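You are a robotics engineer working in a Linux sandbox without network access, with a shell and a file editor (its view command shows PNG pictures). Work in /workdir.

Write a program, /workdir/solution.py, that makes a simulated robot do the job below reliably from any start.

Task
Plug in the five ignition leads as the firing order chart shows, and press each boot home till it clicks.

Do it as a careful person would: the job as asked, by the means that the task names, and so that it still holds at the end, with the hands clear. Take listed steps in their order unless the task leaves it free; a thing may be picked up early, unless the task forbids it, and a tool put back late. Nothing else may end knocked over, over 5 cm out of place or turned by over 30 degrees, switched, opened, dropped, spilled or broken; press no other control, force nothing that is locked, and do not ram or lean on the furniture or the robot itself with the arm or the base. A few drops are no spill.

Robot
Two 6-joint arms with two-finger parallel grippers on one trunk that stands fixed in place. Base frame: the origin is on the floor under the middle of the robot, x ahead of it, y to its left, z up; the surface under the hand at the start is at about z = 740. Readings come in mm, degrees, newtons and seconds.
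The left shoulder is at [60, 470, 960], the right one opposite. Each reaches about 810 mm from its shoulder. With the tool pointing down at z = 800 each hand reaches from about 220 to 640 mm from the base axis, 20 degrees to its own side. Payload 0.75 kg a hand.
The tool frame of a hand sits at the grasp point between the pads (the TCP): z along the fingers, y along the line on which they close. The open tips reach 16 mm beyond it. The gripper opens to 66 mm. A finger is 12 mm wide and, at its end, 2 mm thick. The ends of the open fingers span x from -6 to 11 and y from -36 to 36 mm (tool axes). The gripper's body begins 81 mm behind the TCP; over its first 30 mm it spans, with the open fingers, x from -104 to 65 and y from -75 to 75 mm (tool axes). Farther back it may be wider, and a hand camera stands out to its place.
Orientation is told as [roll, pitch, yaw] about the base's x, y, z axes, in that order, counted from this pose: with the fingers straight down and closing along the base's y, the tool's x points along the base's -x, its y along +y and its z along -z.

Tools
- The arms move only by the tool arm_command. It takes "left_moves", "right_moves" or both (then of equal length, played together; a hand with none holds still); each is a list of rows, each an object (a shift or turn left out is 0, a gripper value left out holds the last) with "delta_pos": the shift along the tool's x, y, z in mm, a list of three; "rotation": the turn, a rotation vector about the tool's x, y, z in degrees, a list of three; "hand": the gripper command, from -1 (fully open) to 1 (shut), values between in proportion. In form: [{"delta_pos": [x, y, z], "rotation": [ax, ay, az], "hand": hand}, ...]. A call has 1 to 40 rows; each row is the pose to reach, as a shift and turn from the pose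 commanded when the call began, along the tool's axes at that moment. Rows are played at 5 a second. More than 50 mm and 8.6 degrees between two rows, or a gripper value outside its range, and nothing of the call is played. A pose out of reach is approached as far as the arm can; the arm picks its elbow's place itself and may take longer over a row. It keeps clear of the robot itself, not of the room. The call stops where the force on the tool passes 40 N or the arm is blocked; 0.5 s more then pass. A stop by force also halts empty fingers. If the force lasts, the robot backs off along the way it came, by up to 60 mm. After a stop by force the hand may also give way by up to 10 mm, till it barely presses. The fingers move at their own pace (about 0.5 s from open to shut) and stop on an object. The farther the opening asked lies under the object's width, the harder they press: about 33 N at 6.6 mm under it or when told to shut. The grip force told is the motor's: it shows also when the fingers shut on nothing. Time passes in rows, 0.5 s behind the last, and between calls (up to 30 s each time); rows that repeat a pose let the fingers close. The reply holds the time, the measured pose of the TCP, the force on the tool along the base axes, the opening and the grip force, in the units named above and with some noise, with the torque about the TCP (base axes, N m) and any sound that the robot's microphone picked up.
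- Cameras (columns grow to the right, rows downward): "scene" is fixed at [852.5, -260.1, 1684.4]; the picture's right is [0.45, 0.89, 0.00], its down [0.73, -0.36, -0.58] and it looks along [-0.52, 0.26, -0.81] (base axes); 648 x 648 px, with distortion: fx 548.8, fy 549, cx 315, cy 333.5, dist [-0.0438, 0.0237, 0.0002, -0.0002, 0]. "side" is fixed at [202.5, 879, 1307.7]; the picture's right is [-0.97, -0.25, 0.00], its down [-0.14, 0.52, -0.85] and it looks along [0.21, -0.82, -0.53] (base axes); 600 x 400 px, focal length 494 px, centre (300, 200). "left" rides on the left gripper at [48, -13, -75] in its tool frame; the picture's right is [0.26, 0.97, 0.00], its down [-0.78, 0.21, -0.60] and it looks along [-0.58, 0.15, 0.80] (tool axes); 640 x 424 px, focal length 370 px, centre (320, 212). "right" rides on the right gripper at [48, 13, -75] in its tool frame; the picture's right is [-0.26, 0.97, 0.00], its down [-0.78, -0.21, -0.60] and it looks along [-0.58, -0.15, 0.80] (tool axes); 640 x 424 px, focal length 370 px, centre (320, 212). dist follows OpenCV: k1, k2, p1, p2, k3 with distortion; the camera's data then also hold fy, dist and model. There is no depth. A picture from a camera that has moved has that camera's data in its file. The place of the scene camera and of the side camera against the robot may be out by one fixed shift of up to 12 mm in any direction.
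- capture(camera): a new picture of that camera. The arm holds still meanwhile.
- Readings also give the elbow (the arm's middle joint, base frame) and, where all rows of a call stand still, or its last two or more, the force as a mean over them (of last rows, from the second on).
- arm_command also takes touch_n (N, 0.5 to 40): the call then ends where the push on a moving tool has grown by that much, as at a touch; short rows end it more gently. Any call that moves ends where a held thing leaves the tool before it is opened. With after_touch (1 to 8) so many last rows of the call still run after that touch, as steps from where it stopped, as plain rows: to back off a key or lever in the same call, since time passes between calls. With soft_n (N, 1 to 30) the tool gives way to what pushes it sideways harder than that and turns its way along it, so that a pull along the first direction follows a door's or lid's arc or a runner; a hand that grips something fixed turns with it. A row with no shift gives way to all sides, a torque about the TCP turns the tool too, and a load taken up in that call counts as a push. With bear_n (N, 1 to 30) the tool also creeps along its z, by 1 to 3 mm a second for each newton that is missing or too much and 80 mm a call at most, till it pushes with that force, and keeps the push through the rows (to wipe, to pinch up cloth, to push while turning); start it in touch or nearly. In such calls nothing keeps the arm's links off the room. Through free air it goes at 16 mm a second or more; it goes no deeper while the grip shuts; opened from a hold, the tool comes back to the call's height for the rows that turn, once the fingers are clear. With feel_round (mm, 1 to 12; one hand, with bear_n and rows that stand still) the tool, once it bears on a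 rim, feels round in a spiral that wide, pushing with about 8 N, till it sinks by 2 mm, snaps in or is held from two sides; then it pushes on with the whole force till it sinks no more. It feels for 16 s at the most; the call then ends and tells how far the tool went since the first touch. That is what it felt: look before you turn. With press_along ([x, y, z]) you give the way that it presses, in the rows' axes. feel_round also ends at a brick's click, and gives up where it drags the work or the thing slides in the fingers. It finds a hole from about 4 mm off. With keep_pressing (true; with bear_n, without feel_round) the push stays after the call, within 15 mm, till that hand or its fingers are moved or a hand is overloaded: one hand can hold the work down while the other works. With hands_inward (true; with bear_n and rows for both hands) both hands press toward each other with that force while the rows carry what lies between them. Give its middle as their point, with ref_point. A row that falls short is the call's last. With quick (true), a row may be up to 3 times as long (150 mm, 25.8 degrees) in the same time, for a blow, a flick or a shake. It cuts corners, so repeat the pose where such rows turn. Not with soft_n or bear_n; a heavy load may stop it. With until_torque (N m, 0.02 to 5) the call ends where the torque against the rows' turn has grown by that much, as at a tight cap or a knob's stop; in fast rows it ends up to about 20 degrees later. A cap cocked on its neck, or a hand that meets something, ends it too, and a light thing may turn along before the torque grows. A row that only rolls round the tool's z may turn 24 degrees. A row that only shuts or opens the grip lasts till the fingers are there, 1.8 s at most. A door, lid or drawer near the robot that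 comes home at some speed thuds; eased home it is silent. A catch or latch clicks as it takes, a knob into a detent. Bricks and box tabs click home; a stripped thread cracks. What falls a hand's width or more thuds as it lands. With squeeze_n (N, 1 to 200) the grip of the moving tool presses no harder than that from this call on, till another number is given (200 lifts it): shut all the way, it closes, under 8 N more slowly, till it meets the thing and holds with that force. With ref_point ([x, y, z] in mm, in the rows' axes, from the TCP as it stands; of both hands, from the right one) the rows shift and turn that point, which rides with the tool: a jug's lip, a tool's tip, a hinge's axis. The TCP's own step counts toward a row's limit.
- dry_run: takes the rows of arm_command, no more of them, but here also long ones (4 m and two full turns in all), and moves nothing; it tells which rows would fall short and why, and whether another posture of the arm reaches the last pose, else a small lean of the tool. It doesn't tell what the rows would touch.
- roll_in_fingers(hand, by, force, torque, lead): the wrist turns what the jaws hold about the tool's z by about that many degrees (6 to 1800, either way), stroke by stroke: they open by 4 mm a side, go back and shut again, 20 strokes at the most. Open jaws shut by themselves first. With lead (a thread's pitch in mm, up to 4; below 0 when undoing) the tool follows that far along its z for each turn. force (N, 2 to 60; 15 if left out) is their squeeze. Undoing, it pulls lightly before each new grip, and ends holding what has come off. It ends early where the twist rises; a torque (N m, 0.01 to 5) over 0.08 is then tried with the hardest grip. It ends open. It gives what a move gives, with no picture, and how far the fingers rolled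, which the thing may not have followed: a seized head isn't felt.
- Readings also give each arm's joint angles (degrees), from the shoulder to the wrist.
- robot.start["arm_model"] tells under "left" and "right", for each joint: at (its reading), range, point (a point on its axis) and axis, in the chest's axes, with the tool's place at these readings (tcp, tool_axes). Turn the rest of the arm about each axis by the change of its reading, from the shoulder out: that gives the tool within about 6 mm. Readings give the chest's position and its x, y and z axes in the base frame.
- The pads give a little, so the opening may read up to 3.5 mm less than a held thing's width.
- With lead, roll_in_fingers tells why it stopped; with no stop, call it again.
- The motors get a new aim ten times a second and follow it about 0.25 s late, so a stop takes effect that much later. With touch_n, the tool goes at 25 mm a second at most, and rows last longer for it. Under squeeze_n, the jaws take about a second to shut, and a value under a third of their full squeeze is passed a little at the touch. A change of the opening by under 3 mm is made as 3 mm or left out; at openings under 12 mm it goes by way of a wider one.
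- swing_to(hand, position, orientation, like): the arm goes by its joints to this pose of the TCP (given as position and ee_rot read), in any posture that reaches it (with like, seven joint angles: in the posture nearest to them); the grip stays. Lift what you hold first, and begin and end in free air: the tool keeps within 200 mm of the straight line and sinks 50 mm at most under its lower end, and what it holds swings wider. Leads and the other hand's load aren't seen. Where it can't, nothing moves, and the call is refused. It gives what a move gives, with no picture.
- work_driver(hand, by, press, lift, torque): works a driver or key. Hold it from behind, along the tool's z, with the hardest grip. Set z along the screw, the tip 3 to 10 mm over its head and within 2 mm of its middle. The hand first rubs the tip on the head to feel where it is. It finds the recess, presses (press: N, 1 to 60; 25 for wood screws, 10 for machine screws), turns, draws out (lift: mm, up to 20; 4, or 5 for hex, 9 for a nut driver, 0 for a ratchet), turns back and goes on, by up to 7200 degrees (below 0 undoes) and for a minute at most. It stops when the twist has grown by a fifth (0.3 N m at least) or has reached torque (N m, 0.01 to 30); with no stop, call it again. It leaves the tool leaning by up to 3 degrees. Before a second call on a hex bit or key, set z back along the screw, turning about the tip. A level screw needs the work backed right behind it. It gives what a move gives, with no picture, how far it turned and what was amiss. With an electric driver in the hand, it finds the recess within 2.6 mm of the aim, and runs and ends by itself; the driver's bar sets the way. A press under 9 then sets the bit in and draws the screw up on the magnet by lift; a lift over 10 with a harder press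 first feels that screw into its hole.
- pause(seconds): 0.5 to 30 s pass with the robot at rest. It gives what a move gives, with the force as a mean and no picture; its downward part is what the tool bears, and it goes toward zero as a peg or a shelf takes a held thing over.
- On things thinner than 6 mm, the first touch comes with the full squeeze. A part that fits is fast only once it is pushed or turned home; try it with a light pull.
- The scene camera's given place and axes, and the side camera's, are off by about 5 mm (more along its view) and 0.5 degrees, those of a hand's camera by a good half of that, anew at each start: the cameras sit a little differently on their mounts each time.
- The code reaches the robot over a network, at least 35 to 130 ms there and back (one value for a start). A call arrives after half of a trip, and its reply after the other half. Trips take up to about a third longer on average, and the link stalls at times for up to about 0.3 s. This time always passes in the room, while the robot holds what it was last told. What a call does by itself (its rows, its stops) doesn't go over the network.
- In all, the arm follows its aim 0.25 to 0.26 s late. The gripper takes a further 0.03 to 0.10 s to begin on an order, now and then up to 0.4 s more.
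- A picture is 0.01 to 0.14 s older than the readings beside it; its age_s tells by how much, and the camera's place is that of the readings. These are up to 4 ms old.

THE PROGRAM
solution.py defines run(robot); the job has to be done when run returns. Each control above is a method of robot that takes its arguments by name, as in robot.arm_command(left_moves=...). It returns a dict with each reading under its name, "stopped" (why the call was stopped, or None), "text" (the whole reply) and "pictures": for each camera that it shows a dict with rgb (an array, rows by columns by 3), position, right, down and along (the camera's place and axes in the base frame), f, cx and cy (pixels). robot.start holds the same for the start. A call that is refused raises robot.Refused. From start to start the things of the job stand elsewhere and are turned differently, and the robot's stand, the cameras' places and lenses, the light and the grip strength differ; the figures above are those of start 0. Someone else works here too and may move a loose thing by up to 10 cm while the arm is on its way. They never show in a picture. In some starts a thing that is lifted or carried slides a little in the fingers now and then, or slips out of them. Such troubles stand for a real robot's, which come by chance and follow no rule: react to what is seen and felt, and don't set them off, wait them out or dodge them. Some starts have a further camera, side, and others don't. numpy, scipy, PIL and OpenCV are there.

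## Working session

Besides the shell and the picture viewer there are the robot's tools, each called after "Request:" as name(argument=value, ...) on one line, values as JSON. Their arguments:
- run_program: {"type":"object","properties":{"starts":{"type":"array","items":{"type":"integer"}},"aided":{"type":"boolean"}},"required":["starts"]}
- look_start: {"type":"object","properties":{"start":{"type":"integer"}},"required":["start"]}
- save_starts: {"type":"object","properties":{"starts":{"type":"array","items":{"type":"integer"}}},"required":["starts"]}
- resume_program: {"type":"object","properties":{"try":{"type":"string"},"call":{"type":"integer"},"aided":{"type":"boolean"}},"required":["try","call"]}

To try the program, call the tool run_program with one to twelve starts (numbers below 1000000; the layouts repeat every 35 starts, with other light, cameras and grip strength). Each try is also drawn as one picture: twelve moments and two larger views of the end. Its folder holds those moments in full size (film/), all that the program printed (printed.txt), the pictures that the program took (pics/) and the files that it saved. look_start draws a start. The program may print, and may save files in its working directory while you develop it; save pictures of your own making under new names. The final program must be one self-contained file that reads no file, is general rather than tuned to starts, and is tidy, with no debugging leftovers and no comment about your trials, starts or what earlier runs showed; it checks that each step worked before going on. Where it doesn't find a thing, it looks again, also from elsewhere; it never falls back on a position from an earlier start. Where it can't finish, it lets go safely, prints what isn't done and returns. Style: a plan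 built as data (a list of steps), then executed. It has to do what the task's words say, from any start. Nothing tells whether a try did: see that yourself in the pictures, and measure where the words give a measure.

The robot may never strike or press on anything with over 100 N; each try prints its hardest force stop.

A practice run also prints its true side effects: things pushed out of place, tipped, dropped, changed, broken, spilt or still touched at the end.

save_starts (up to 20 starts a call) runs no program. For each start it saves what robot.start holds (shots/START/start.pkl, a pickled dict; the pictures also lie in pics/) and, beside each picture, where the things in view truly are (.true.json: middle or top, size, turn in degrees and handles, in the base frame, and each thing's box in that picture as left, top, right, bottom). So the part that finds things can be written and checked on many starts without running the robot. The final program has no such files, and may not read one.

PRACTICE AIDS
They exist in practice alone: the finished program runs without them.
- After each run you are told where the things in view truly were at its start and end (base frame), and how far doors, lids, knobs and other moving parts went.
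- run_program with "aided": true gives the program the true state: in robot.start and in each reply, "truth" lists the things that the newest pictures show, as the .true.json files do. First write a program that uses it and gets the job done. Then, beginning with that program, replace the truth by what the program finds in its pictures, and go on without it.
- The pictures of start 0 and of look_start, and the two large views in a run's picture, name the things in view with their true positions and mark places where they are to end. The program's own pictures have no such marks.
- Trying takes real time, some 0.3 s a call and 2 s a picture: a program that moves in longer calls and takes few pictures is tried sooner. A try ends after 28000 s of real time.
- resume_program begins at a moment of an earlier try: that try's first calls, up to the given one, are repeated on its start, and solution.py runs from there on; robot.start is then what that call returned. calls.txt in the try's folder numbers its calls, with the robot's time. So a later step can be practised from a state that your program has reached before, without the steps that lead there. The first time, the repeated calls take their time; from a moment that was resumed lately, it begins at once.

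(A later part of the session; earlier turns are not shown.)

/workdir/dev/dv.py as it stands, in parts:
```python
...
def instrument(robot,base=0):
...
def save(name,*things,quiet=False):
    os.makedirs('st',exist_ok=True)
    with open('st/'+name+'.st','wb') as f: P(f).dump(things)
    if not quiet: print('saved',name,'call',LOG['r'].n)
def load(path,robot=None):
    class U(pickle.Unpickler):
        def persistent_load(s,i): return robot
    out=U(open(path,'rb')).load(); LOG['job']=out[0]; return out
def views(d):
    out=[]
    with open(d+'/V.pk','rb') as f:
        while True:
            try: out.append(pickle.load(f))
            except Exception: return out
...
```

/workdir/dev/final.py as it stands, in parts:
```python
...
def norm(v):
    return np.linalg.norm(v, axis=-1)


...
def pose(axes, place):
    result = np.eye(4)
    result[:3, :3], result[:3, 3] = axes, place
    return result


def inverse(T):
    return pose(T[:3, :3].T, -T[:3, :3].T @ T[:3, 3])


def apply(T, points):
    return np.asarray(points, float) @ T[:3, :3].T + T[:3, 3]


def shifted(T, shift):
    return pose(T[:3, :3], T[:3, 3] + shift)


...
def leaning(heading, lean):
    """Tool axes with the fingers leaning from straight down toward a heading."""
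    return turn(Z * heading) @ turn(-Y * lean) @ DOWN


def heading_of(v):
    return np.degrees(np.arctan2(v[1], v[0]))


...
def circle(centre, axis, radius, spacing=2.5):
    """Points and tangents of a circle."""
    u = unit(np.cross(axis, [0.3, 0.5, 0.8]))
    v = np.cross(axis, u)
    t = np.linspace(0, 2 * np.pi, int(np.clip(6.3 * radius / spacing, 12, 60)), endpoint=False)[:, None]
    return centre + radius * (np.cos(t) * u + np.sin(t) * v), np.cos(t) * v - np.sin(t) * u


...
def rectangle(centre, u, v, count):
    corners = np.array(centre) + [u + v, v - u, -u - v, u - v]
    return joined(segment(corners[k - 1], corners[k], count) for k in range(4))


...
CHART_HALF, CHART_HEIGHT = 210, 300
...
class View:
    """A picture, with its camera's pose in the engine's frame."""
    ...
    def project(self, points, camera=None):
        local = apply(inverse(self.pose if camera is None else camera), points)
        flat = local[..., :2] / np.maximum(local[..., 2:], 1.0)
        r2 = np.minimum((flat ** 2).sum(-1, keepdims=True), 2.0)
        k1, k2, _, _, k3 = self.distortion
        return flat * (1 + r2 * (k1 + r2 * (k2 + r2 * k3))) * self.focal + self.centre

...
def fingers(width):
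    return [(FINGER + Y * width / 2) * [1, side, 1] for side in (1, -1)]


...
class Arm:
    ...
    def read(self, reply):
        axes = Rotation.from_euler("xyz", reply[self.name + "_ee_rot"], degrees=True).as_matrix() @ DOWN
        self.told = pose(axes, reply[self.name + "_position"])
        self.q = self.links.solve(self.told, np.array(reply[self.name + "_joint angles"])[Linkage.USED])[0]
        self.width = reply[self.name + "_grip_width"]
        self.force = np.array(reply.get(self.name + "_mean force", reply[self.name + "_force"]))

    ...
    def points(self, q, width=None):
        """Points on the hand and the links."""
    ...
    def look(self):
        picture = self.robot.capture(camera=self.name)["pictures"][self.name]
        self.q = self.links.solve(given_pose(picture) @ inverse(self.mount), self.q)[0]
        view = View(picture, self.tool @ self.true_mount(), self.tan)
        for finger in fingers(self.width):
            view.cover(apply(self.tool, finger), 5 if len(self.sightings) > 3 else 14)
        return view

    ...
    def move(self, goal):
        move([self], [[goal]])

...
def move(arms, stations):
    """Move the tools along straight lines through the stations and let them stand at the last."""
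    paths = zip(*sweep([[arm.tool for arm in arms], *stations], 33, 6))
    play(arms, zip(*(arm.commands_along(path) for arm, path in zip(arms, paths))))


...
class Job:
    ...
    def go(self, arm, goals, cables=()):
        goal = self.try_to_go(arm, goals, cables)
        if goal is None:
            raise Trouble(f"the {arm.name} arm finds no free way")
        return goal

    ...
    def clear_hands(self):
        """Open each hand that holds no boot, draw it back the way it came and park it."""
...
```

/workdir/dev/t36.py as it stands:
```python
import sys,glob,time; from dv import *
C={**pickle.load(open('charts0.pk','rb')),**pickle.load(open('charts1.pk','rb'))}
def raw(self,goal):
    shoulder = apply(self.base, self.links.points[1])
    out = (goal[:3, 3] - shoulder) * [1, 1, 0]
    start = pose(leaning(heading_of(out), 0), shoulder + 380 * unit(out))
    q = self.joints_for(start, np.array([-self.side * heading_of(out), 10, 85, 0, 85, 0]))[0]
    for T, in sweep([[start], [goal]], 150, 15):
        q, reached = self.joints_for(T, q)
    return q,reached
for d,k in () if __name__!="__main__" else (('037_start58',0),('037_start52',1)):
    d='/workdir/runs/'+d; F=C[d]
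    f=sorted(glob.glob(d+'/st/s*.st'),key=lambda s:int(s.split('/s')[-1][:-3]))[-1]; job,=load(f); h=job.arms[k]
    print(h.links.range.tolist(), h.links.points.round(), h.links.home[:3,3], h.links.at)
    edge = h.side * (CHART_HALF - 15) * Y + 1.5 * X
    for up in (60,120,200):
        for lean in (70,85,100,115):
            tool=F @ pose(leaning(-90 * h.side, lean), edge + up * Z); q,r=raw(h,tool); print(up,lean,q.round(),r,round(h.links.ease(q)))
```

Request:
run_program(starts=[65,66])

```text
start 65: the program ran to its end; ended at 814 s after 496 calls; force stops 0; side effects: none; picture: runs/044_start65/film.png
truly, at the start (base frame, mm): red ignition lead middle [512.0, 433.0, 744.0]; red short boot middle [387.0, 453.0, 748.0], turned 93.0 degrees; red long boot middle [378.0, 401.0, 749.0], turned 93.0 degrees; red ignition lead middle [414.0, 373.0, 747.0]; red short boot middle [287.0, 349.0, 748.0], turned 121.0 degrees; red long boot middle [304.0, 298.0, 749.0], turned 121.0 degrees; red ignition lead middle [558.0, -190.0, 744.0]; red short boot middle [431.0, -194.0, 748.0], turned 107.0 degrees; red long boot middle [434.0, -247.0, 749.0], turned 106.0 degrees; red ignition lead middle [499.0, -477.0, 744.0]; red short boot middle [414.0, -383.0, 748.0], turned 54.0 degrees; red long boot middle [374.0, -418.0, 749.0], turned 54.0 degrees; black ignition lead middle [357.0, 56.0, 744.0]; black short boot middle [361.0, 213.0, 748.0], turned -1.0 degrees; black short boot middle [353.0, -101.0, 748.0], turned 178.0 degrees
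truly, at the end (base frame, mm): red ignition lead middle [488.0, 168.0, 942.0]; red short boot middle [422.0, 136.0, 843.0], turned -143.0 degrees; red long boot middle [558.0, 178.0, 811.0], turned -53.0 degrees; red ignition lead middle [495.0, 111.0, 938.0]; red short boot middle [422.0, 84.0, 843.0], turned -126.0 degrees; red long boot middle [558.0, 93.0, 811.0], turned -67.0 degrees; red ignition lead middle [530.0, 71.0, 951.0]; red short boot middle [474.0, 136.0, 843.0], turned 104.0 degrees; red long boot middle [558.0, 7.0, 811.0], turned 97.0 degrees; red ignition lead middle [520.0, 2.0, 950.0]; red short boot middle [474.0, 84.0, 843.0], turned 96.0 degrees; red long boot middle [558.0, -78.0, 811.0], turned 82.0 degrees; black ignition lead middle [452.0, 38.0, 931.0]; black short boot middle [448.0, 110.0, 843.0], turned 0.0 degrees; black short boot middle [448.0, -40.0, 863.0], turned 70.0 degrees
red lead 4: the right arm was stopped: out of reach
red lead 4: the right arm was stopped: out of reach
red lead 4: the right arm was stopped: out of reach
All five leads are plugged in.

start 66: the program ran to its end; ended at 937 s after 558 calls; force stops 0; side effects: none; picture: runs/044_start66/film.png
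truly, at the start (base frame, mm): red ignition lead middle [411.0, 387.0, 744.0]; red short boot middle [289.0, 354.0, 748.0], turned 117.0 degrees; red long boot middle [302.0, 302.0, 749.0], turned 117.0 degrees; red ignition lead middle [524.0, 199.0, 744.0]; red short boot middle [397.0, 207.0, 748.0], turned 98.0 degrees; red long boot middle [393.0, 154.0, 749.0], turned 97.0 degrees; red ignition lead middle [495.0, -280.0, 744.0]; red short boot middle [365.0, -281.0, 748.0], turned 114.0 degrees; red long boot middle [374.0, -334.0, 749.0], turned 113.0 degrees; red ignition lead middle [546.0, -388.0, 744.0]; red short boot middle [422.0, -414.0, 748.0], turned 114.0 degrees; red long boot middle [432.0, -467.0, 749.0], turned 113.0 degrees; black ignition lead middle [283.0, 32.0, 744.0]; black short boot middle [277.0, 189.0, 748.0], turned 2.0 degrees; black short boot middle [289.0, -125.0, 748.0], turned -178.0 degrees
truly, at the end (base frame, mm): red ignition lead middle [533.0, -98.0, 949.0]; red short boot middle [474.0, -16.0, 843.0], turned 8.0 degrees; red long boot middle [558.0, -177.0, 811.0], turned 53.0 degrees; red ignition lead middle [501.0, 62.0, 950.0]; red short boot middle [422.0, 36.0, 843.0], turned -99.0 degrees; red long boot middle [558.0, 78.0, 811.0], turned 127.0 degrees; red ignition lead middle [532.0, -41.0, 951.0]; red short boot middle [474.0, 36.0, 843.0], turned 3.0 degrees; red long boot middle [558.0, -93.0, 811.0], turned 82.0 degrees; red ignition lead middle [495.0, 8.0, 950.0]; red short boot middle [422.0, -16.0, 843.0], turned 60.0 degrees; red long boot middle [558.0, -7.0, 811.0], turned -106.0 degrees; black ignition lead middle [451.0, -62.0, 931.0]; black short boot middle [448.0, 10.0, 843.0], turned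 0.0 degrees; black short boot middle [448.0, -140.0, 863.0], turned 46.0 degrees
red lead 4: the right hand cannot reach the chart to hold it
red lead 1: the boot sat badly in the left hand
All five leads are plugged in.
```

View /workdir/runs/044_start66/film.png

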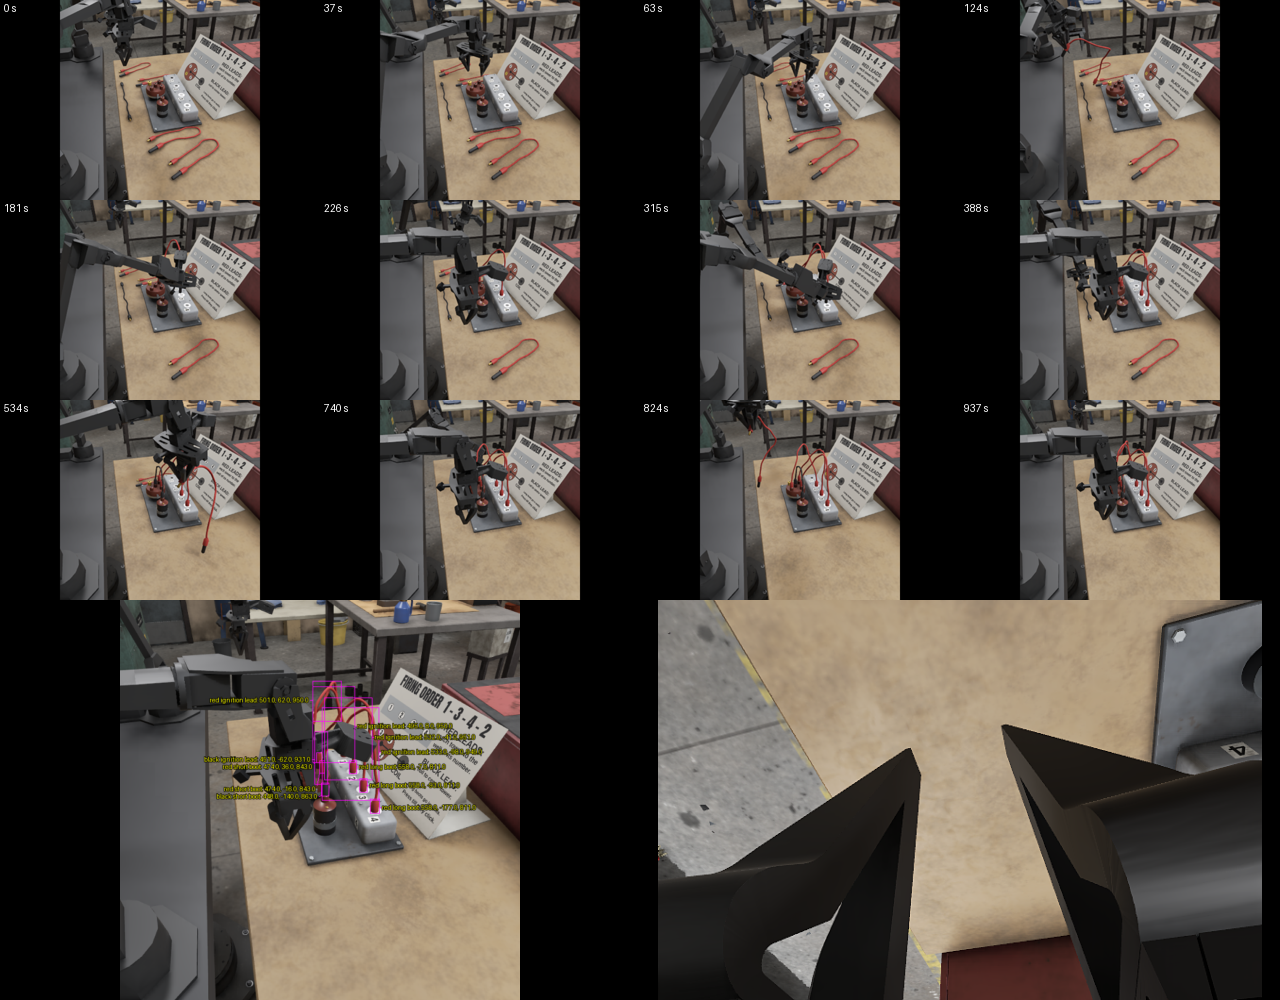

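```bash
cd /workdir; ls runs/044_start66 runs/044_start66/pics | head -30; ls runs/044_start66/pics | wc -l; grep -n -i "reach" runs/044_start65/calls.txt | head; head -c 1500 runs/044_start65/calls.txt
```

```text
runs/044_start66:
calls.txt
film
film.png
pics
printed.txt
solution.py

runs/044_start66/pics:
000_left.json
000_left.png
000_right.json
000_right.png
000_scene.json
000_scene.png
000_side.json
000_side.png
007_left.json
007_left.png
008_left.json
008_left.png
012_left.json
012_left.png
015_left.json
015_left.png
019_left.json
019_left.png
023_left.json
023_left.png
028_right.json
214
1 3.4 s swing_to
2 5.0 s swing_to
3 9.0 s arm_command
4 10.1 s pause
5 10.1 s capture
6 10.2 s capture
7 14.1 s arm_command
8 15.2 s pause
9 15.2 s capture
10 18.5 s arm_command
11 19.6 s pause
12 19.6 s capture
13 23.1 s arm_command
14 24.2 s pause
15 24.2 s capture
16 28.8 s arm_command
17 29.8 s pause
18 29.8 s capture
19 33.5 s arm_command
20 34.5 s pause
21 34.5 s capture
22 38.4 s arm_command
23 42.6 s arm_command
24 43.6 s pause
25 43.6 s capture
26 43.7 s capture
27 47.6 s arm_command
28 48.7 s pause
29 48.7 s capture
30 52.0 s arm_command
31 53.1 s pause
32 53.1 s capture
33 56.7 s arm_command
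34 57.8 s pause
35 57.8 s capture
36 60.8 s arm_command
37 61.9 s pause
38 61.9 s capture
39 66.3 s arm_command
40 83.6 s arm_command
41 83.6 s capture
42 86.6 s arm_command
43 86.6 s capture
44 89.8 s arm_command
45 89.9 s capture
46 91.5 s arm_command
47 91.5 s capture
48 92.9 s arm_command
49 94.2 s arm_command
50 96.0 s arm_command
51 98.2 s arm_command
52 103.6 s arm_command
53 108.6 s arm_command
54 110.1 s pause
55 114.7 s arm_command
56 114.8 s capture
57 117.7 s arm_command
58 119.7 s pause
59 122.3 s arm_command
60 122.3 s capture
61 126.1 s arm_command
62 126.1 s capture
63 130.6 s arm_command
64 130.6 s capture
65 132.2 s arm_command
66 133.5 s arm_command
67 134.9 s arm_command
68 136.2 s arm_command
69 136.3 s capture
70 137.7 s arm_command
71 139.0 s arm_command
72 139.1 s capture
73 140.8 s arm_command
74 140.9 s capture
75 141.1 s capture
76 149.5 s arm_command
```

```bash
cd /workdir; cat runs/044_start66/printed.txt; ls runs/044_start66/pics | grep png | tr '\n' ' '; ls runs/044_start66/film; python3 - <<'E'
import cv2,numpy as np,glob
fs=sorted(glob.glob('runs/044_start66/pics/*.png'))
fs=[f for f in fs if 40<=int(f.split('/')[-1][:3])<=60]
ims=[cv2.resize(cv2.imread(f),(480,318)) for f in fs[:9]]
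for im,f in zip(ims,fs): cv2.putText(im,f.split('/')[-1],(5,15),0,.5,(0,255,0))
while len(ims)%3: ims.append(ims[0]*0)
cv2.imwrite('v/a.png',np.vstack([np.hstack(ims[k:k+3]) for k in range(0,len(ims),3)]))
E
```

```text
red lead 4: the right hand cannot reach the chart to hold it
red lead 1: the boot sat badly in the left hand
All five leads are plugged in.
000_left.png 000_right.png 000_scene.png 000_side.png 007_left.png 008_left.png 012_left.png 015_left.png 019_left.png 023_left.png 028_right.png 029_right.png 033_right.png 037_right.png 040_right.png 044_right.png 048_right.png 052_right.png 054_right.png 057_right.png 059_right.png 071_left.png 076_left.png 079_left.png 081_left.png 087_left.png 089_left.png 091_right.png 092_left.png 096_left.png 121_right.png 150_right.png 154_left.png 156_left.png 158_left.png 161_left.png 170_left.png 173_left.png 176_left.png 186_right.png 191_right.png 193_right.png 195_right.png 197_right.png 201_right.png 203_left.png 204_right.png 207_left.png 232_right.png 260_left.png 262_left.png 267_left.png 276_right.png 281_right.png 283_right.png 285_right.png 288_right.png 292_right.png 294_left.png 295_right.png 298_right.png 321_left.png 345_left.png 347_left.png 350_right.png 352_right.png 354_right.png 357_right.png 367_left.png 371_left.png 373_left.png 376_left.png 380_left.png 384_left.png 386_right.png 387_left.png 393_right.png 409_right.png 431_left.png 454_left.png 471_left.png 475_right.png 477_left.png 479_right.png 482_left.png 485_right.png 488_left.png 490_left.png 493_left.png 508_right.png 512_right.png 515_right.png 517_right.png 519_right.png 522_right.png 524_right.png 526_left.png 537_left.png 541_left.png 543_left.png 545_left.png 552_left.png 557_left.png 559_right.png 560_left.png 564_right.png 584_left.png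 00_0s.png
01_37s.png
02_63s.png
03_124s.png
04_181s.png
05_226s.png
06_315s.png
07_388s.png
08_534s.png
09_740s.png
10_824s.png
11_937s.png
```

```bash
cd /workdir; cat > dev/pp.py <<'E'
import cv2,numpy as np,glob,sys
d,a,b=sys.argv[1],int(sys.argv[2]),int(sys.argv[3]); w=int(sys.argv[4]) if len(sys.argv)>4 else 3
fs=sorted(glob.glob(f'/workdir/runs/{d}/pics/*.png'),key=lambda f:int(f.split('/')[-1].split('_')[0]))
fs=[f for f in fs if a<=int(f.split('/')[-1].split('_')[0])<=b]
W=1440//w
ims=[cv2.resize(cv2.imread(f),(W,W*424//640)) for f in fs[:w*w+w]]
for im,f in zip(ims,fs): cv2.putText(im,f.split('/')[-1],(5,15),0,.5,(0,255,0))
while len(ims)%w: ims.append(ims[0]*0)
cv2.imwrite('/workdir/v/a.png',np.vstack([np.hstack(ims[k:k+w]) for k in range(0,len(ims),w)]))
E
python3 dev/pp.py 044_start66 147 176
```

```text
(no output)
```

View /workdir/v/a.png

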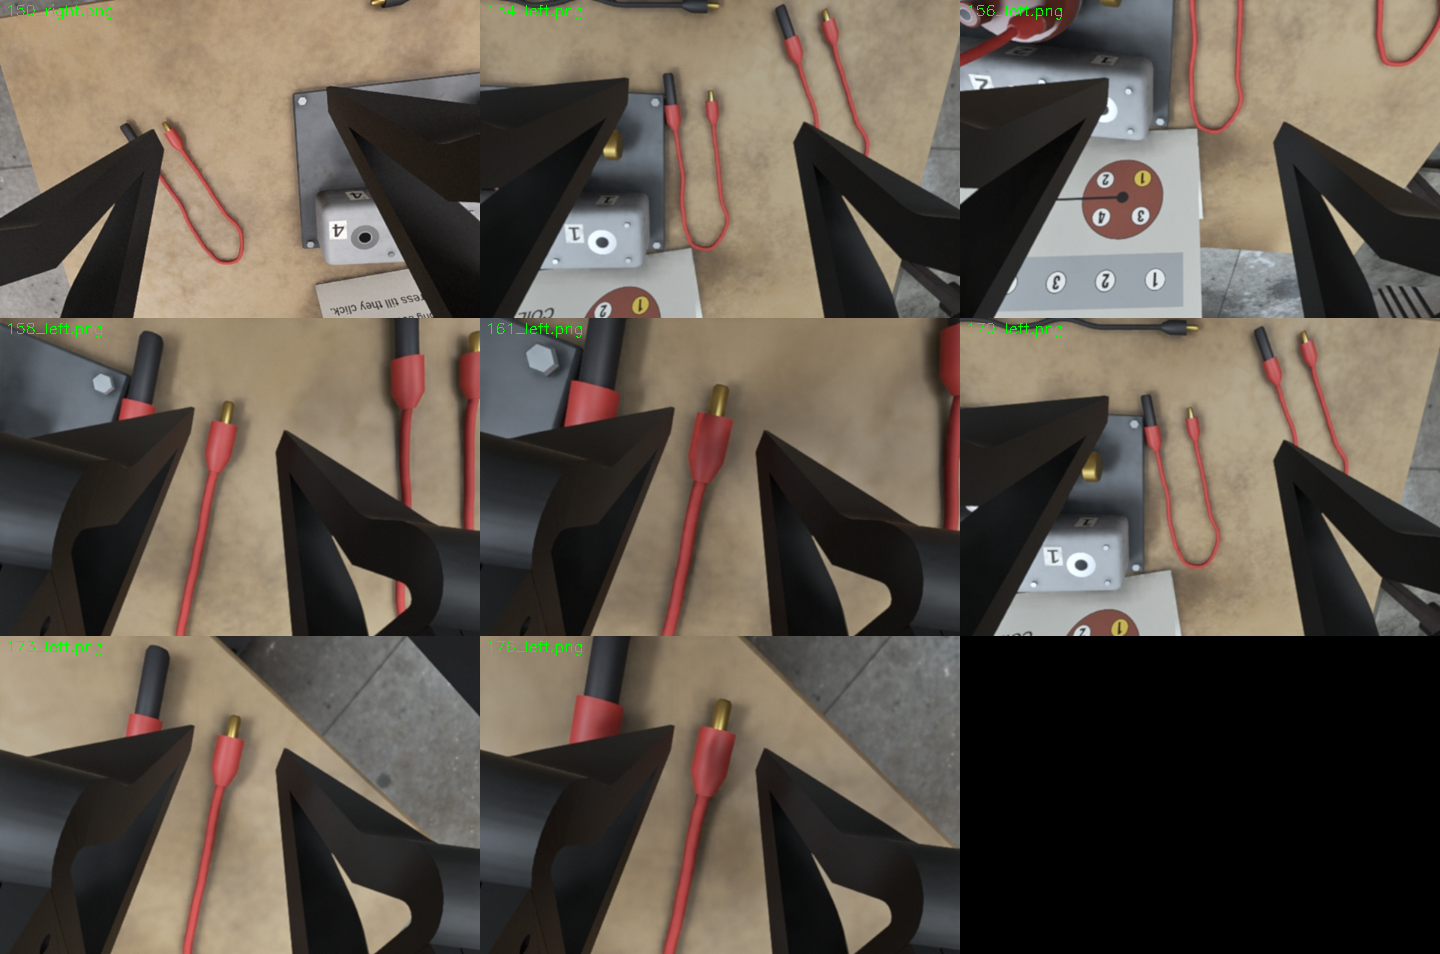

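```bash
cd /workdir; cat runs/043_start52/log.txt | cut -c1-260 | head -40; ls runs/043_start52 runs/043_start52/film; cd dev; python3 - <<'E'
from dv import *
from t36 import raw,C
np.set_printoptions(precision=1,suppress=True,linewidth=200)
job,=load('/workdir/runs/037_start52/st/s223.st'); F=C['/workdir/runs/037_start52']; print(F)
h=job.arms[1]; sh=apply(h.base,h.links.points[1]); print(sh,h.base[:3,3],h.errors, h.links.range, h.links.points, h.links.home)
for inward in (100,70,45,25,12):
    place=apply(F,[1.5,h.side*(210-inward),300]); print(inward,place,norm(place-sh),heading_of(place-sh))
    for lean in (70,75,82,90,100,110):
        A=leaning(heading_of(place-sh),lean); q,r=raw(h,pose(A,place-A@[12,0,2])); print('   ',lean,q,r)
E
```

```text
== the hands clear_hands call 223 t=390 cpu=0
== red lead 2 fetch call 223 t=390 cpu=0
route ['left'] 1 0 47.92
v0@225 survey left 40 [(1.0, 1.0, [-20.48, 201.62, 9.36])]
route ['left'] 1 0 46.27
v1@227 pinch 165 11.07
route ['left'] 1 0 67.24
v2@229 refind [-0.31 -0.05 -0. 0.58 1.12 -0.91] [0.98]
v3@232 refind [-0.27 -0.01 -0. 0.24 -0.17 -0.26] [0.92]
grasp Grasp(angle=np.int64(49), roll=0, bite=7.5, opening=34.0)
width 16.3
route ['right'] 1 0 156.52
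chart held 12 75 [ -1.63 -3.95 -37.06] [0.83 0.14 2.73]
red lead 2: the right hand has missed the chart's edge
== the hands clear_hands call 241 t=420 cpu=2
route ['left'] 1 0 76.50
route ['right'] 1 0 156.52
== red lead 2 fetch call 245 t=432 cpu=2
route ['left'] 1 0 47.88
v4@247 survey left 40 [(0.4, 1.0, [-34.59, 201.99, 8.76])]
route ['left'] 1 0 48.01
route ['right'] 1 0 73.86
v5@250 survey right 14 []
route ['right'] 1 0 73.85
route ['left'] 1 0 36.16
v6@253 survey left 40 [(1.0, 1.0, [ 25.8 , 340.54, 9.6 ])]
route ['left'] 1 0 49.22
v7@255 pinch 165 0.0
route ['left'] 1 0 68.05
v8@257 refind [-1.15 -0.14 -0. 0.54 0.98 -1.26] [1.0]
v9@259 refind [-0.27 -0.01 -0. 0.18 -0.31 -0.21] [0.94]
grasp Grasp(angle=np.int64(49), roll=0, bite=7.5, opening=34.0)
width 16.3
== red lead 2 join call 262 t=460 cpu=2
route ['left'] 1 0 46.41
route ['left'] 1 0 71.03
route ['left'] 1 62 193.41
route ['right'] 1 0 109.39
v10@268 hang [(0.9, [-69.13, -55.02, 132.31], [-0.21, 0.21, -0.96])]
hang offset [ 91.96 59.85 -217.1 ]
runs/043_start52:
V.pk
calls.txt
film
film.png
log.txt
pics
printed.txt
rec.pk
solution.py
st

runs/043_start52/film:
00_0s.png
01_24s.png
02_55s.png
03_90s.png
04_115s.png
05_147s.png
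06_195s.png
07_243s.png
08_306s.png
09_384s.png
10_505s.png
11_609s.png
[[  0.9  -0.    0.5 172. ]
 [  0.    1.    0.   32.3]
 [ -0.5   0.    0.9   6.3]
 [  0.    0.    0.    1. ]]
[-338.8 -576.8  220.1] [-397.3 -106.7 -740. ] [-0.4  0.2 -0.2  2.   1.4 -2.9 -0.1  0.1  0.1 -0.2 -1.6  4.7 -0.  -0.   0.   4.7 -5.1 -0.2] [[-175.  175.]
 [-104.   70.]
 [   2.  178.]
 [-175.  175.]
 [-105.  126.]
 [-175.  175.]] [[  60.  -469.9  912. ]
 [  60.  -469.9  960.1]
 [ 159.2 -338.3 1217.7]
 [ 279.4 -179.  1204.9]
 [ 339.5  -99.3 1198.5]
 [ 338.2 -101.3 1093.8]] [[  -1.    -0.    -0.   337.1]
 [  -0.     1.    -0.  -103.1]
 [   0.    -0.    -1.   998.8]
 [   0.     0.     0.     1. ]]
100 [325.3 -74.8 265.4] 833.7199710769742 37.079538050376144
    70 [38.3 73.8 -1.  -2.6 35.6  3.5] False
    75 [38.3 70.   9.5 -2.8 23.9  3.7] False
    82 [38.3 70.4 12.7 -3.1 13.3  4. ] False
    90 [38.4 68.8 20.7 -4.5 -0.8  5.4] False
    100 [ 38.3  71.6  21.4  -1.6 -14.3   2.4] False
    110 [ 38.3  75.5  19.8  -1.2 -26.4   2. ] False
70 [ 325.9 -104.8  265.4] 816.473986847716 35.373478744117236
    70 [36.6 61.8 22.8 -2.9 23.7  3.9] False
    75 [36.6 65.1 18.6 -3.1 19.8  4.1] False
    82 [36.6 65.8 21.5 -3.8  9.4  4.7] False
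    90 [36.7 76.3  5.5 -2.7  6.9  3.5] False
    100 [ 36.6  69.3  26.   -0.8 -16.3   1.7] False
    110 [ 36.6  86.4  -2.2  -0.3 -15.3   1.1] False
45 [ 326.4 -129.8  265.4] 802.6759965189457 33.8966595584267
    70 [35.1 63.6 18.5 -3.  26.4  4. ] False
    75 [35.1 62.  24.6 -3.5 16.9  4.5] False
    82 [35.1 76.8 -1.2 -3.4 21.   4.2] False
    90 [ 35.1  66.2  25.4  21.5  -3.  -20.6] True
    100 [ 35.1  68.6  27.4   0.4 -17.3   0.4] True
    110 [ 35.1  77.3  16.3  -0.5 -24.9   1.3] False
25 [ 326.8 -149.8  265.4] 792.0327914541322 32.678671391407825
    70 [33.9 61.1 23.2 -3.2 24.3  4.2] False
    75 [33.9 73.4  1.1 -3.2 29.1  4.1] False
    82 [33.9 61.  30.4 -7.6  5.3  8.5] True
    90 [33.9 60.3 37.2  3.2 -8.8 -2.3] True
    100 [ 33.9  63.1  38.4  -0.2 -22.8   1.1] True
    110 [ 33.9  69.5  32.2  -0.8 -33.    1.6] True
12 [ 327.  -162.8  265.4] 785.310521078597 31.869448829201644
    70 [33.1 63.1 18.9 -3.2 26.7  4.2] False
    75 [33.1 61.  25.9 -4.  16.8  5. ] True
    82 [ 33.1  57.7  37.  -12.8   2.1  13.7] True
    90 [ 33.1  57.6  42.4   1.9 -11.4  -1. ] True
    100 [ 33.1  60.6  43.4  -0.3 -25.3   1.2] True
    110 [ 33.1  66.5  38.4  -0.9 -36.2   1.7] True
```

```bash
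cd /workdir; cat > solution.py <<'E'
import sys; sys.path.insert(0,'/workdir/dev')
from dv import *
def run(robot):
    run_,call=('037_start52',223)
    robot=instrument(robot,call); job,=load(f'/workdir/runs/{run_}/st/s{call}.st',robot)
    job.chart={**pickle.load(open('/workdir/dev/charts0.pk','rb')),**pickle.load(open('/workdir/dev/charts1.pk','rb'))}['/workdir/runs/'+run_]
    job.clear_hands()
    arm=job.arms[1]
    shoulder, point, arm.opening = apply(arm.base, arm.links.points[1]), np.array([12, 0, 2]), 40
    place = apply(job.chart, [1.5, arm.side * (CHART_HALF - 12), CHART_HEIGHT])
    axes = leaning(heading_of(place - shoulder), 75)
    tool = pose(axes, place - axes @ point)
    job.go(arm,[shifted(tool,[-100,0,50])]); arm.look()
    for s in ([-60,0,50],[-60,60,30],[0,0,50],[0,0,25],[0,0,12]):
        arm.move(shifted(tool,s)); arm.look(); print(s,arm.tool[:3,3]-tool[:3,3],arm.q)
    robot.capture(camera='scene')
    try: robot.capture(camera='side')
    except Exception as e: print(e)
    save('end',job)
E
```

```text
(no output)
```

Request:
resume_program(try="037_start52", call=223)

```text
start 52: the program crashed; ended at 390 s after 0 calls; force stops 0; side effects: none; picture: runs/045_start52/film.png
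truly, at the start (base frame, mm): red ignition lead middle [531.0, 514.0, 744.0]; red short boot middle [405.0, 499.0, 748.0], turned 108.0 degrees; red long boot middle [410.0, 446.0, 749.0], turned 108.0 degrees; red ignition lead middle [498.0, 339.0, 746.0]; red short boot middle [374.0, 363.0, 748.0], turned 91.0 degrees; red long boot middle [363.0, 311.0, 749.0], turned 90.0 degrees; red ignition lead middle [442.0, -242.0, 744.0]; red short boot middle [326.0, -193.0, 748.0], turned 79.0 degrees; red long boot middle [304.0, -242.0, 749.0], turned 78.0 degrees; red ignition lead middle [477.0, -457.0, 744.0]; red short boot middle [382.0, -374.0, 748.0], turned 60.0 degrees; red long boot middle [346.0, -413.0, 749.0], turned 60.0 degrees; black ignition lead middle [268.0, 86.0, 744.0]; black short boot middle [263.0, 243.0, 748.0], turned 2.0 degrees; black short boot middle [274.0, -71.0, 748.0], turned -178.0 degrees; firing order chart middle [668.0, 144.0, 874.0], turned -89.0 degrees
truly, at the end (base frame, mm): red ignition lead middle [531.0, 514.0, 744.0]; red short boot middle [405.0, 499.0, 748.0], turned 108.0 degrees; red long boot middle [410.0, 446.0, 749.0], turned 108.0 degrees; red ignition lead middle [498.0, 339.0, 746.0]; red short boot middle [374.0, 363.0, 748.0], turned 91.0 degrees; red long boot middle [363.0, 311.0, 749.0], turned 90.0 degrees; red ignition lead middle [476.0, 72.0, 953.0]; red short boot middle [424.0, 136.0, 843.0], turned 51.0 degrees; red long boot middle [508.0, 7.0, 811.0], turned 96.0 degrees; red ignition lead middle [469.0, 1.0, 949.0]; red short boot middle [424.0, 84.0, 843.0], turned 107.0 degrees; red long boot middle [508.0, -78.0, 811.0], turned 90.0 degrees; black ignition lead middle [268.0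, 86.0, 744.0]; black short boot middle [263.0, 243.0, 748.0], turned 2.0 degrees; black short boot middle [274.0, -71.0, 748.0], turned -178.0 degrees
Traceback (most recent call last):
  File "solution.py", line 13, in run
    job.go(arm,[shifted(tool,[-100,0,50])]); arm.look()
    ~~~~~~^^^^^^^^^^^^^^^^^^^^^^^^^^^^^^^^^
  File "/workdir/dev/sol.py", line 1360, in go
    raise Trouble(f"the {arm.name} arm finds no free way")
sol.Trouble: the right arm finds no free way
```

```bash
cd /workdir; sed -i 's/job.go(arm,\[shifted(tool,\[-100,0,50\])\]); arm.look()/job.go(arm,[shifted(tool,[-b,0,50]) for b in (60,100,140)]); arm.look()/; s/, 40$/, 6/; s/\[-60,60,30\],//' solution.py; cat solution.py | sed -n 9,15p
```

```text
    shoulder, point, arm.opening = apply(arm.base, arm.links.points[1]), np.array([12, 0, 2]), 6
    place = apply(job.chart, [1.5, arm.side * (CHART_HALF - 12), CHART_HEIGHT])
    axes = leaning(heading_of(place - shoulder), 75)
    tool = pose(axes, place - axes @ point)
    job.go(arm,[shifted(tool,[-b,0,50]) for b in (60,100,140)]); arm.look()
    for s in ([-60,0,50],[0,0,50],[0,0,25],[0,0,12]):
        arm.move(shifted(tool,s)); arm.look(); print(s,arm.tool[:3,3]-tool[:3,3],arm.q)
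```

Request:
resume_program(try="037_start52", call=223)

```text
start 52: the program ran to its end; ended at 402 s after 12 calls; force stops 0; side effects: none; picture: runs/046_start52/film.png
truly, at the start (base frame, mm): red ignition lead middle [531.0, 514.0, 744.0]; red short boot middle [405.0, 499.0, 748.0], turned 108.0 degrees; red long boot middle [410.0, 446.0, 749.0], turned 108.0 degrees; red ignition lead middle [498.0, 339.0, 746.0]; red short boot middle [374.0, 363.0, 748.0], turned 91.0 degrees; red long boot middle [363.0, 311.0, 749.0], turned 90.0 degrees; red ignition lead middle [442.0, -242.0, 744.0]; red short boot middle [326.0, -193.0, 748.0], turned 79.0 degrees; red long boot middle [304.0, -242.0, 749.0], turned 78.0 degrees; red ignition lead middle [477.0, -457.0, 744.0]; red short boot middle [382.0, -374.0, 748.0], turned 60.0 degrees; red long boot middle [346.0, -413.0, 749.0], turned 60.0 degrees; black ignition lead middle [268.0, 86.0, 744.0]; black short boot middle [263.0, 243.0, 748.0], turned 2.0 degrees; black short boot middle [274.0, -71.0, 748.0], turned -178.0 degrees; firing order chart middle [668.0, 144.0, 874.0], turned -89.0 degrees
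truly, at the end (base frame, mm): red ignition lead middle [531.0, 514.0, 744.0]; red short boot middle [405.0, 499.0, 748.0], turned 108.0 degrees; red long boot middle [410.0, 446.0, 749.0], turned 108.0 degrees; red ignition lead middle [498.0, 339.0, 746.0]; red short boot middle [374.0, 363.0, 748.0], turned 91.0 degrees; red long boot middle [363.0, 311.0, 749.0], turned 90.0 degrees; red ignition lead middle [476.0, 72.0, 953.0]; red short boot middle [424.0, 136.0, 843.0], turned 51.0 degrees; red long boot middle [508.0, 7.0, 811.0], turned 96.0 degrees; red ignition lead middle [469.0, 1.0, 949.0]; red short boot middle [424.0, 84.0, 843.0], turned 107.0 degrees; red long boot middle [508.0, -78.0, 811.0], turned 90.0 degrees; black ignition lead middle [268.0, 86.0, 744.0]; black short boot middle [263.0, 243.0, 748.0], turned 2.0 degrees; black short boot middle [274.0, -71.0, 748.0], turned -178.0 degrees; measuring jug middle [970.0, -180.0, 1016.0], turned 90.0 degrees
```

```bash
cd /workdir/dev; cat ../runs/046_start52/log.txt; cat > t38.py <<'E'
import sys; from dv import *
from t36 import C
d='/workdir/runs/'+sys.argv[1]; F=C['/workdir/runs/037_start'+sys.argv[1].split('start')[1]]
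ims=[]
for n,name,rgb,P_,tool,w,hold,boot,tan,f,c in views(d):
    v=View({'rgb':rgb,'f':f[0],'cx':c[0]+.5,'cy':c[1]+.5},P_); im=cv2.resize(rgb[...,::-1].copy(),None,fx=1.1,fy=1.1)
    pts=apply(F,rectangle(150*Z,210*Y,150*Z,150)[0]); pts=pts[apply(inverse(P_),pts)[:,2]>10]
    for p in v.project(pts)*1.1: cv2.circle(im,tuple(np.round(p).astype(int).tolist()),1,(0,255,0),-1)
    for fi in fingers(w):
        for p in v.project(apply(tool,fi))*1.1: cv2.circle(im,tuple(np.clip(np.round(p),-999,2000).astype(int).tolist()),2,(0,255,255),-1)
    cv2.putText(im,str(n),(5,15),0,.5,(0,255,0)); ims.append(im)
while len(ims)%2: ims.append(ims[0]*0)
cv2.imwrite('/workdir/v/a.png',np.vstack([np.hstack(ims[k:k+2]) for k in range(0,len(ims),2)]))
E
python3 t38.py 046_start52
```

```text
route ['right'] 1 0 156.52
v0@225 v1@227 [-60, 0, 50] [-57.26  -3.46  49.73] [ 36.25  41.14  54.33 -26.56   8.8   28.35]
v2@229 [0, 0, 50] [ -2.56 -11.91  53.22] [32.64 58.9  19.98 -5.07 24.52  5.62]
v3@231 [0, 0, 25] [ 0.33 -4.5  36.26] [32.91 63.59 14.08 -4.3  25.51  5.4 ]
v4@233 [0, 0, 12] [ 1.76 -3.16 12.86] [32.95 61.5  22.55 -4.96 19.51  5.82]
saved end call 235
```

View /workdir/v/a.png

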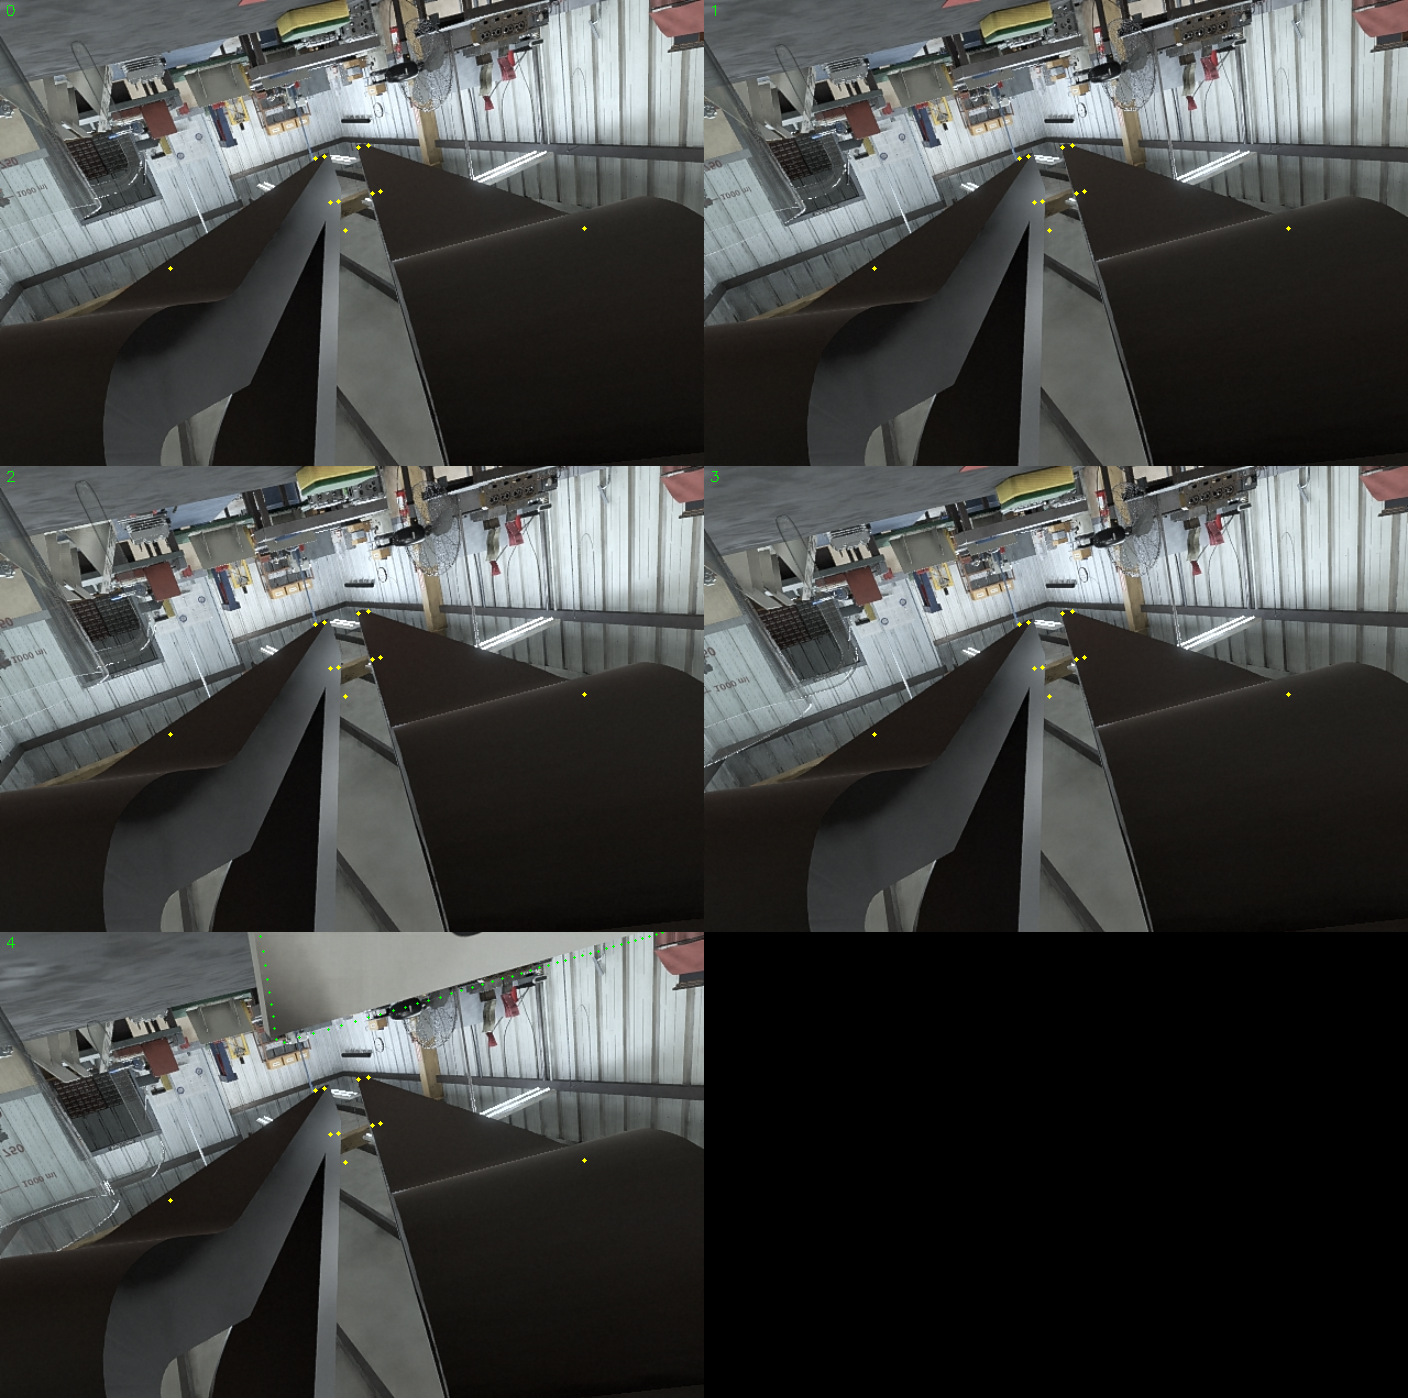

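```bash
cd /workdir/dev; python3 - <<'E'
from dv import *
from t36 import C
np.set_printoptions(precision=1,suppress=True,linewidth=200)
for run,src,c0,k in (('043_start52','037_start52',223,1),('042_start58','037_start58',153,0)):
    job,=load(f'/workdir/runs/{src}/st/s{c0}.st'); F=C['/workdir/runs/'+src]; h=job.arms[k]
    for n,(c,a,r) in enumerate(rec.load('/workdir/runs/'+run)[:26]):
        if c=='arm_command' and h.name+'_moves' in a:
            h.read(r); p=apply(inverse(F),apply(h.tool,[[12,0,2],[7.5,0,16]]))
            print(n,len(a[h.name+'_moves']),p[0],p[1],h.force,h.q,r['stopped'])
E
```

```text
13 21 [ -72.6 -200.3  314.6] [ -62.  -192.9  321.6] [ 3.4  3.7 -0.2] [ 36.2  41.2  54.  -24.4   9.   26.1] None
14 8 [  -4.6 -201.5  313.2] [   5.9 -194.1  320.3] [8.9 4.4 2.5] [32.9 60.3 25.1 -4.7 17.5  6. ] None
15 3 [   0.4 -201.5  303.1] [  11. -194.  310.] [6.6 4.4 0.2] [32.9 60.2 26.7 -4.2 16.9  5.2] None
16 3 [   7.8 -203.1  289.2] [  18.6 -195.7  295.7] [6.1 2.6 1.4] [32.9 60.4 28.3 -5.3 16.8  6.2] None
17 3 [  10.8 -201.8  279.7] [  21.8 -194.4  286. ] [-2.6 -1.2  2.3] [32.9 60.7 28.6 -3.5 17.6  4.9] None
18 3 [  17.7 -202.4  266.7] [  28.9 -194.9  272.6] [0.8 0.1 2.7] [32.9 61.6 28.8 -3.8 18.1  5. ] None
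21 9 [ -72.  -203.7  314.9] [ -61.4 -196.3  322. ] [-2.  -2.2 -1. ] [ 36.   40.9  54.7 -26.3   8.8  28.3] None
22 21 [-367.7 -565.5  113. ] [-356.7 -565.7  103.2] [ 1.8  1.1 -0.4] [ 10.1 -16.9 113.5  -2.3  81.6  13. ] None
13 21 [-74.2 166.2 312. ] [-63.7 158.5 318.9] [-1.7  1.7 -0.5] [ 37.4  39.7  57.3 -37.3   9.3  34.2] None
14 8 [ -8.1 166.3 317.2] [  2.2 158.6 324.3] [ 3.3 -2.3  3.7] [ 33.8  56.2  32.8 -11.6  14.4   7.4] None
15 3 [  0.1 164.6 300.5] [ 10.5 156.8 307.3] [-4.5  3.6  2.1] [ 33.8  56.7  34.6 -10.1  13.2   6.1] None
16 3 [  0.7 165.3 300.5] [ 11.1 157.6 307.5] [ 11.1 -10.1   7. ] [ 33.9  56.5  35.2 -12.2  12.5   8.3] None
17 3 [  0.6 166.1 300.3] [ 11.1 158.4 307.1] [ 4.  -3.3  8.7] [ 33.8  56.5  34.9 -10.5  13.3   6.7] None
18 3 [  0.9 165.7 300.1] [ 11.3 158.  307. ] [ 5.1 -6.7 13.9] [33.7 56.5 35.1 -9.5 12.7  6.1] None
22 9 [-73.4 165.2 311.5] [-62.9 157.5 318.3] [-0.5 -0.4 -1. ] [ 37.3  40.   57.  -35.    9.2  31.8] None
23 21 [-363.7  534.1  115.7] [-352.8  534.1  105.8] [ 1.8 -1.   1.1] [ 12.8 -18.5 114.9  -3.4  83.   11.2] None
```

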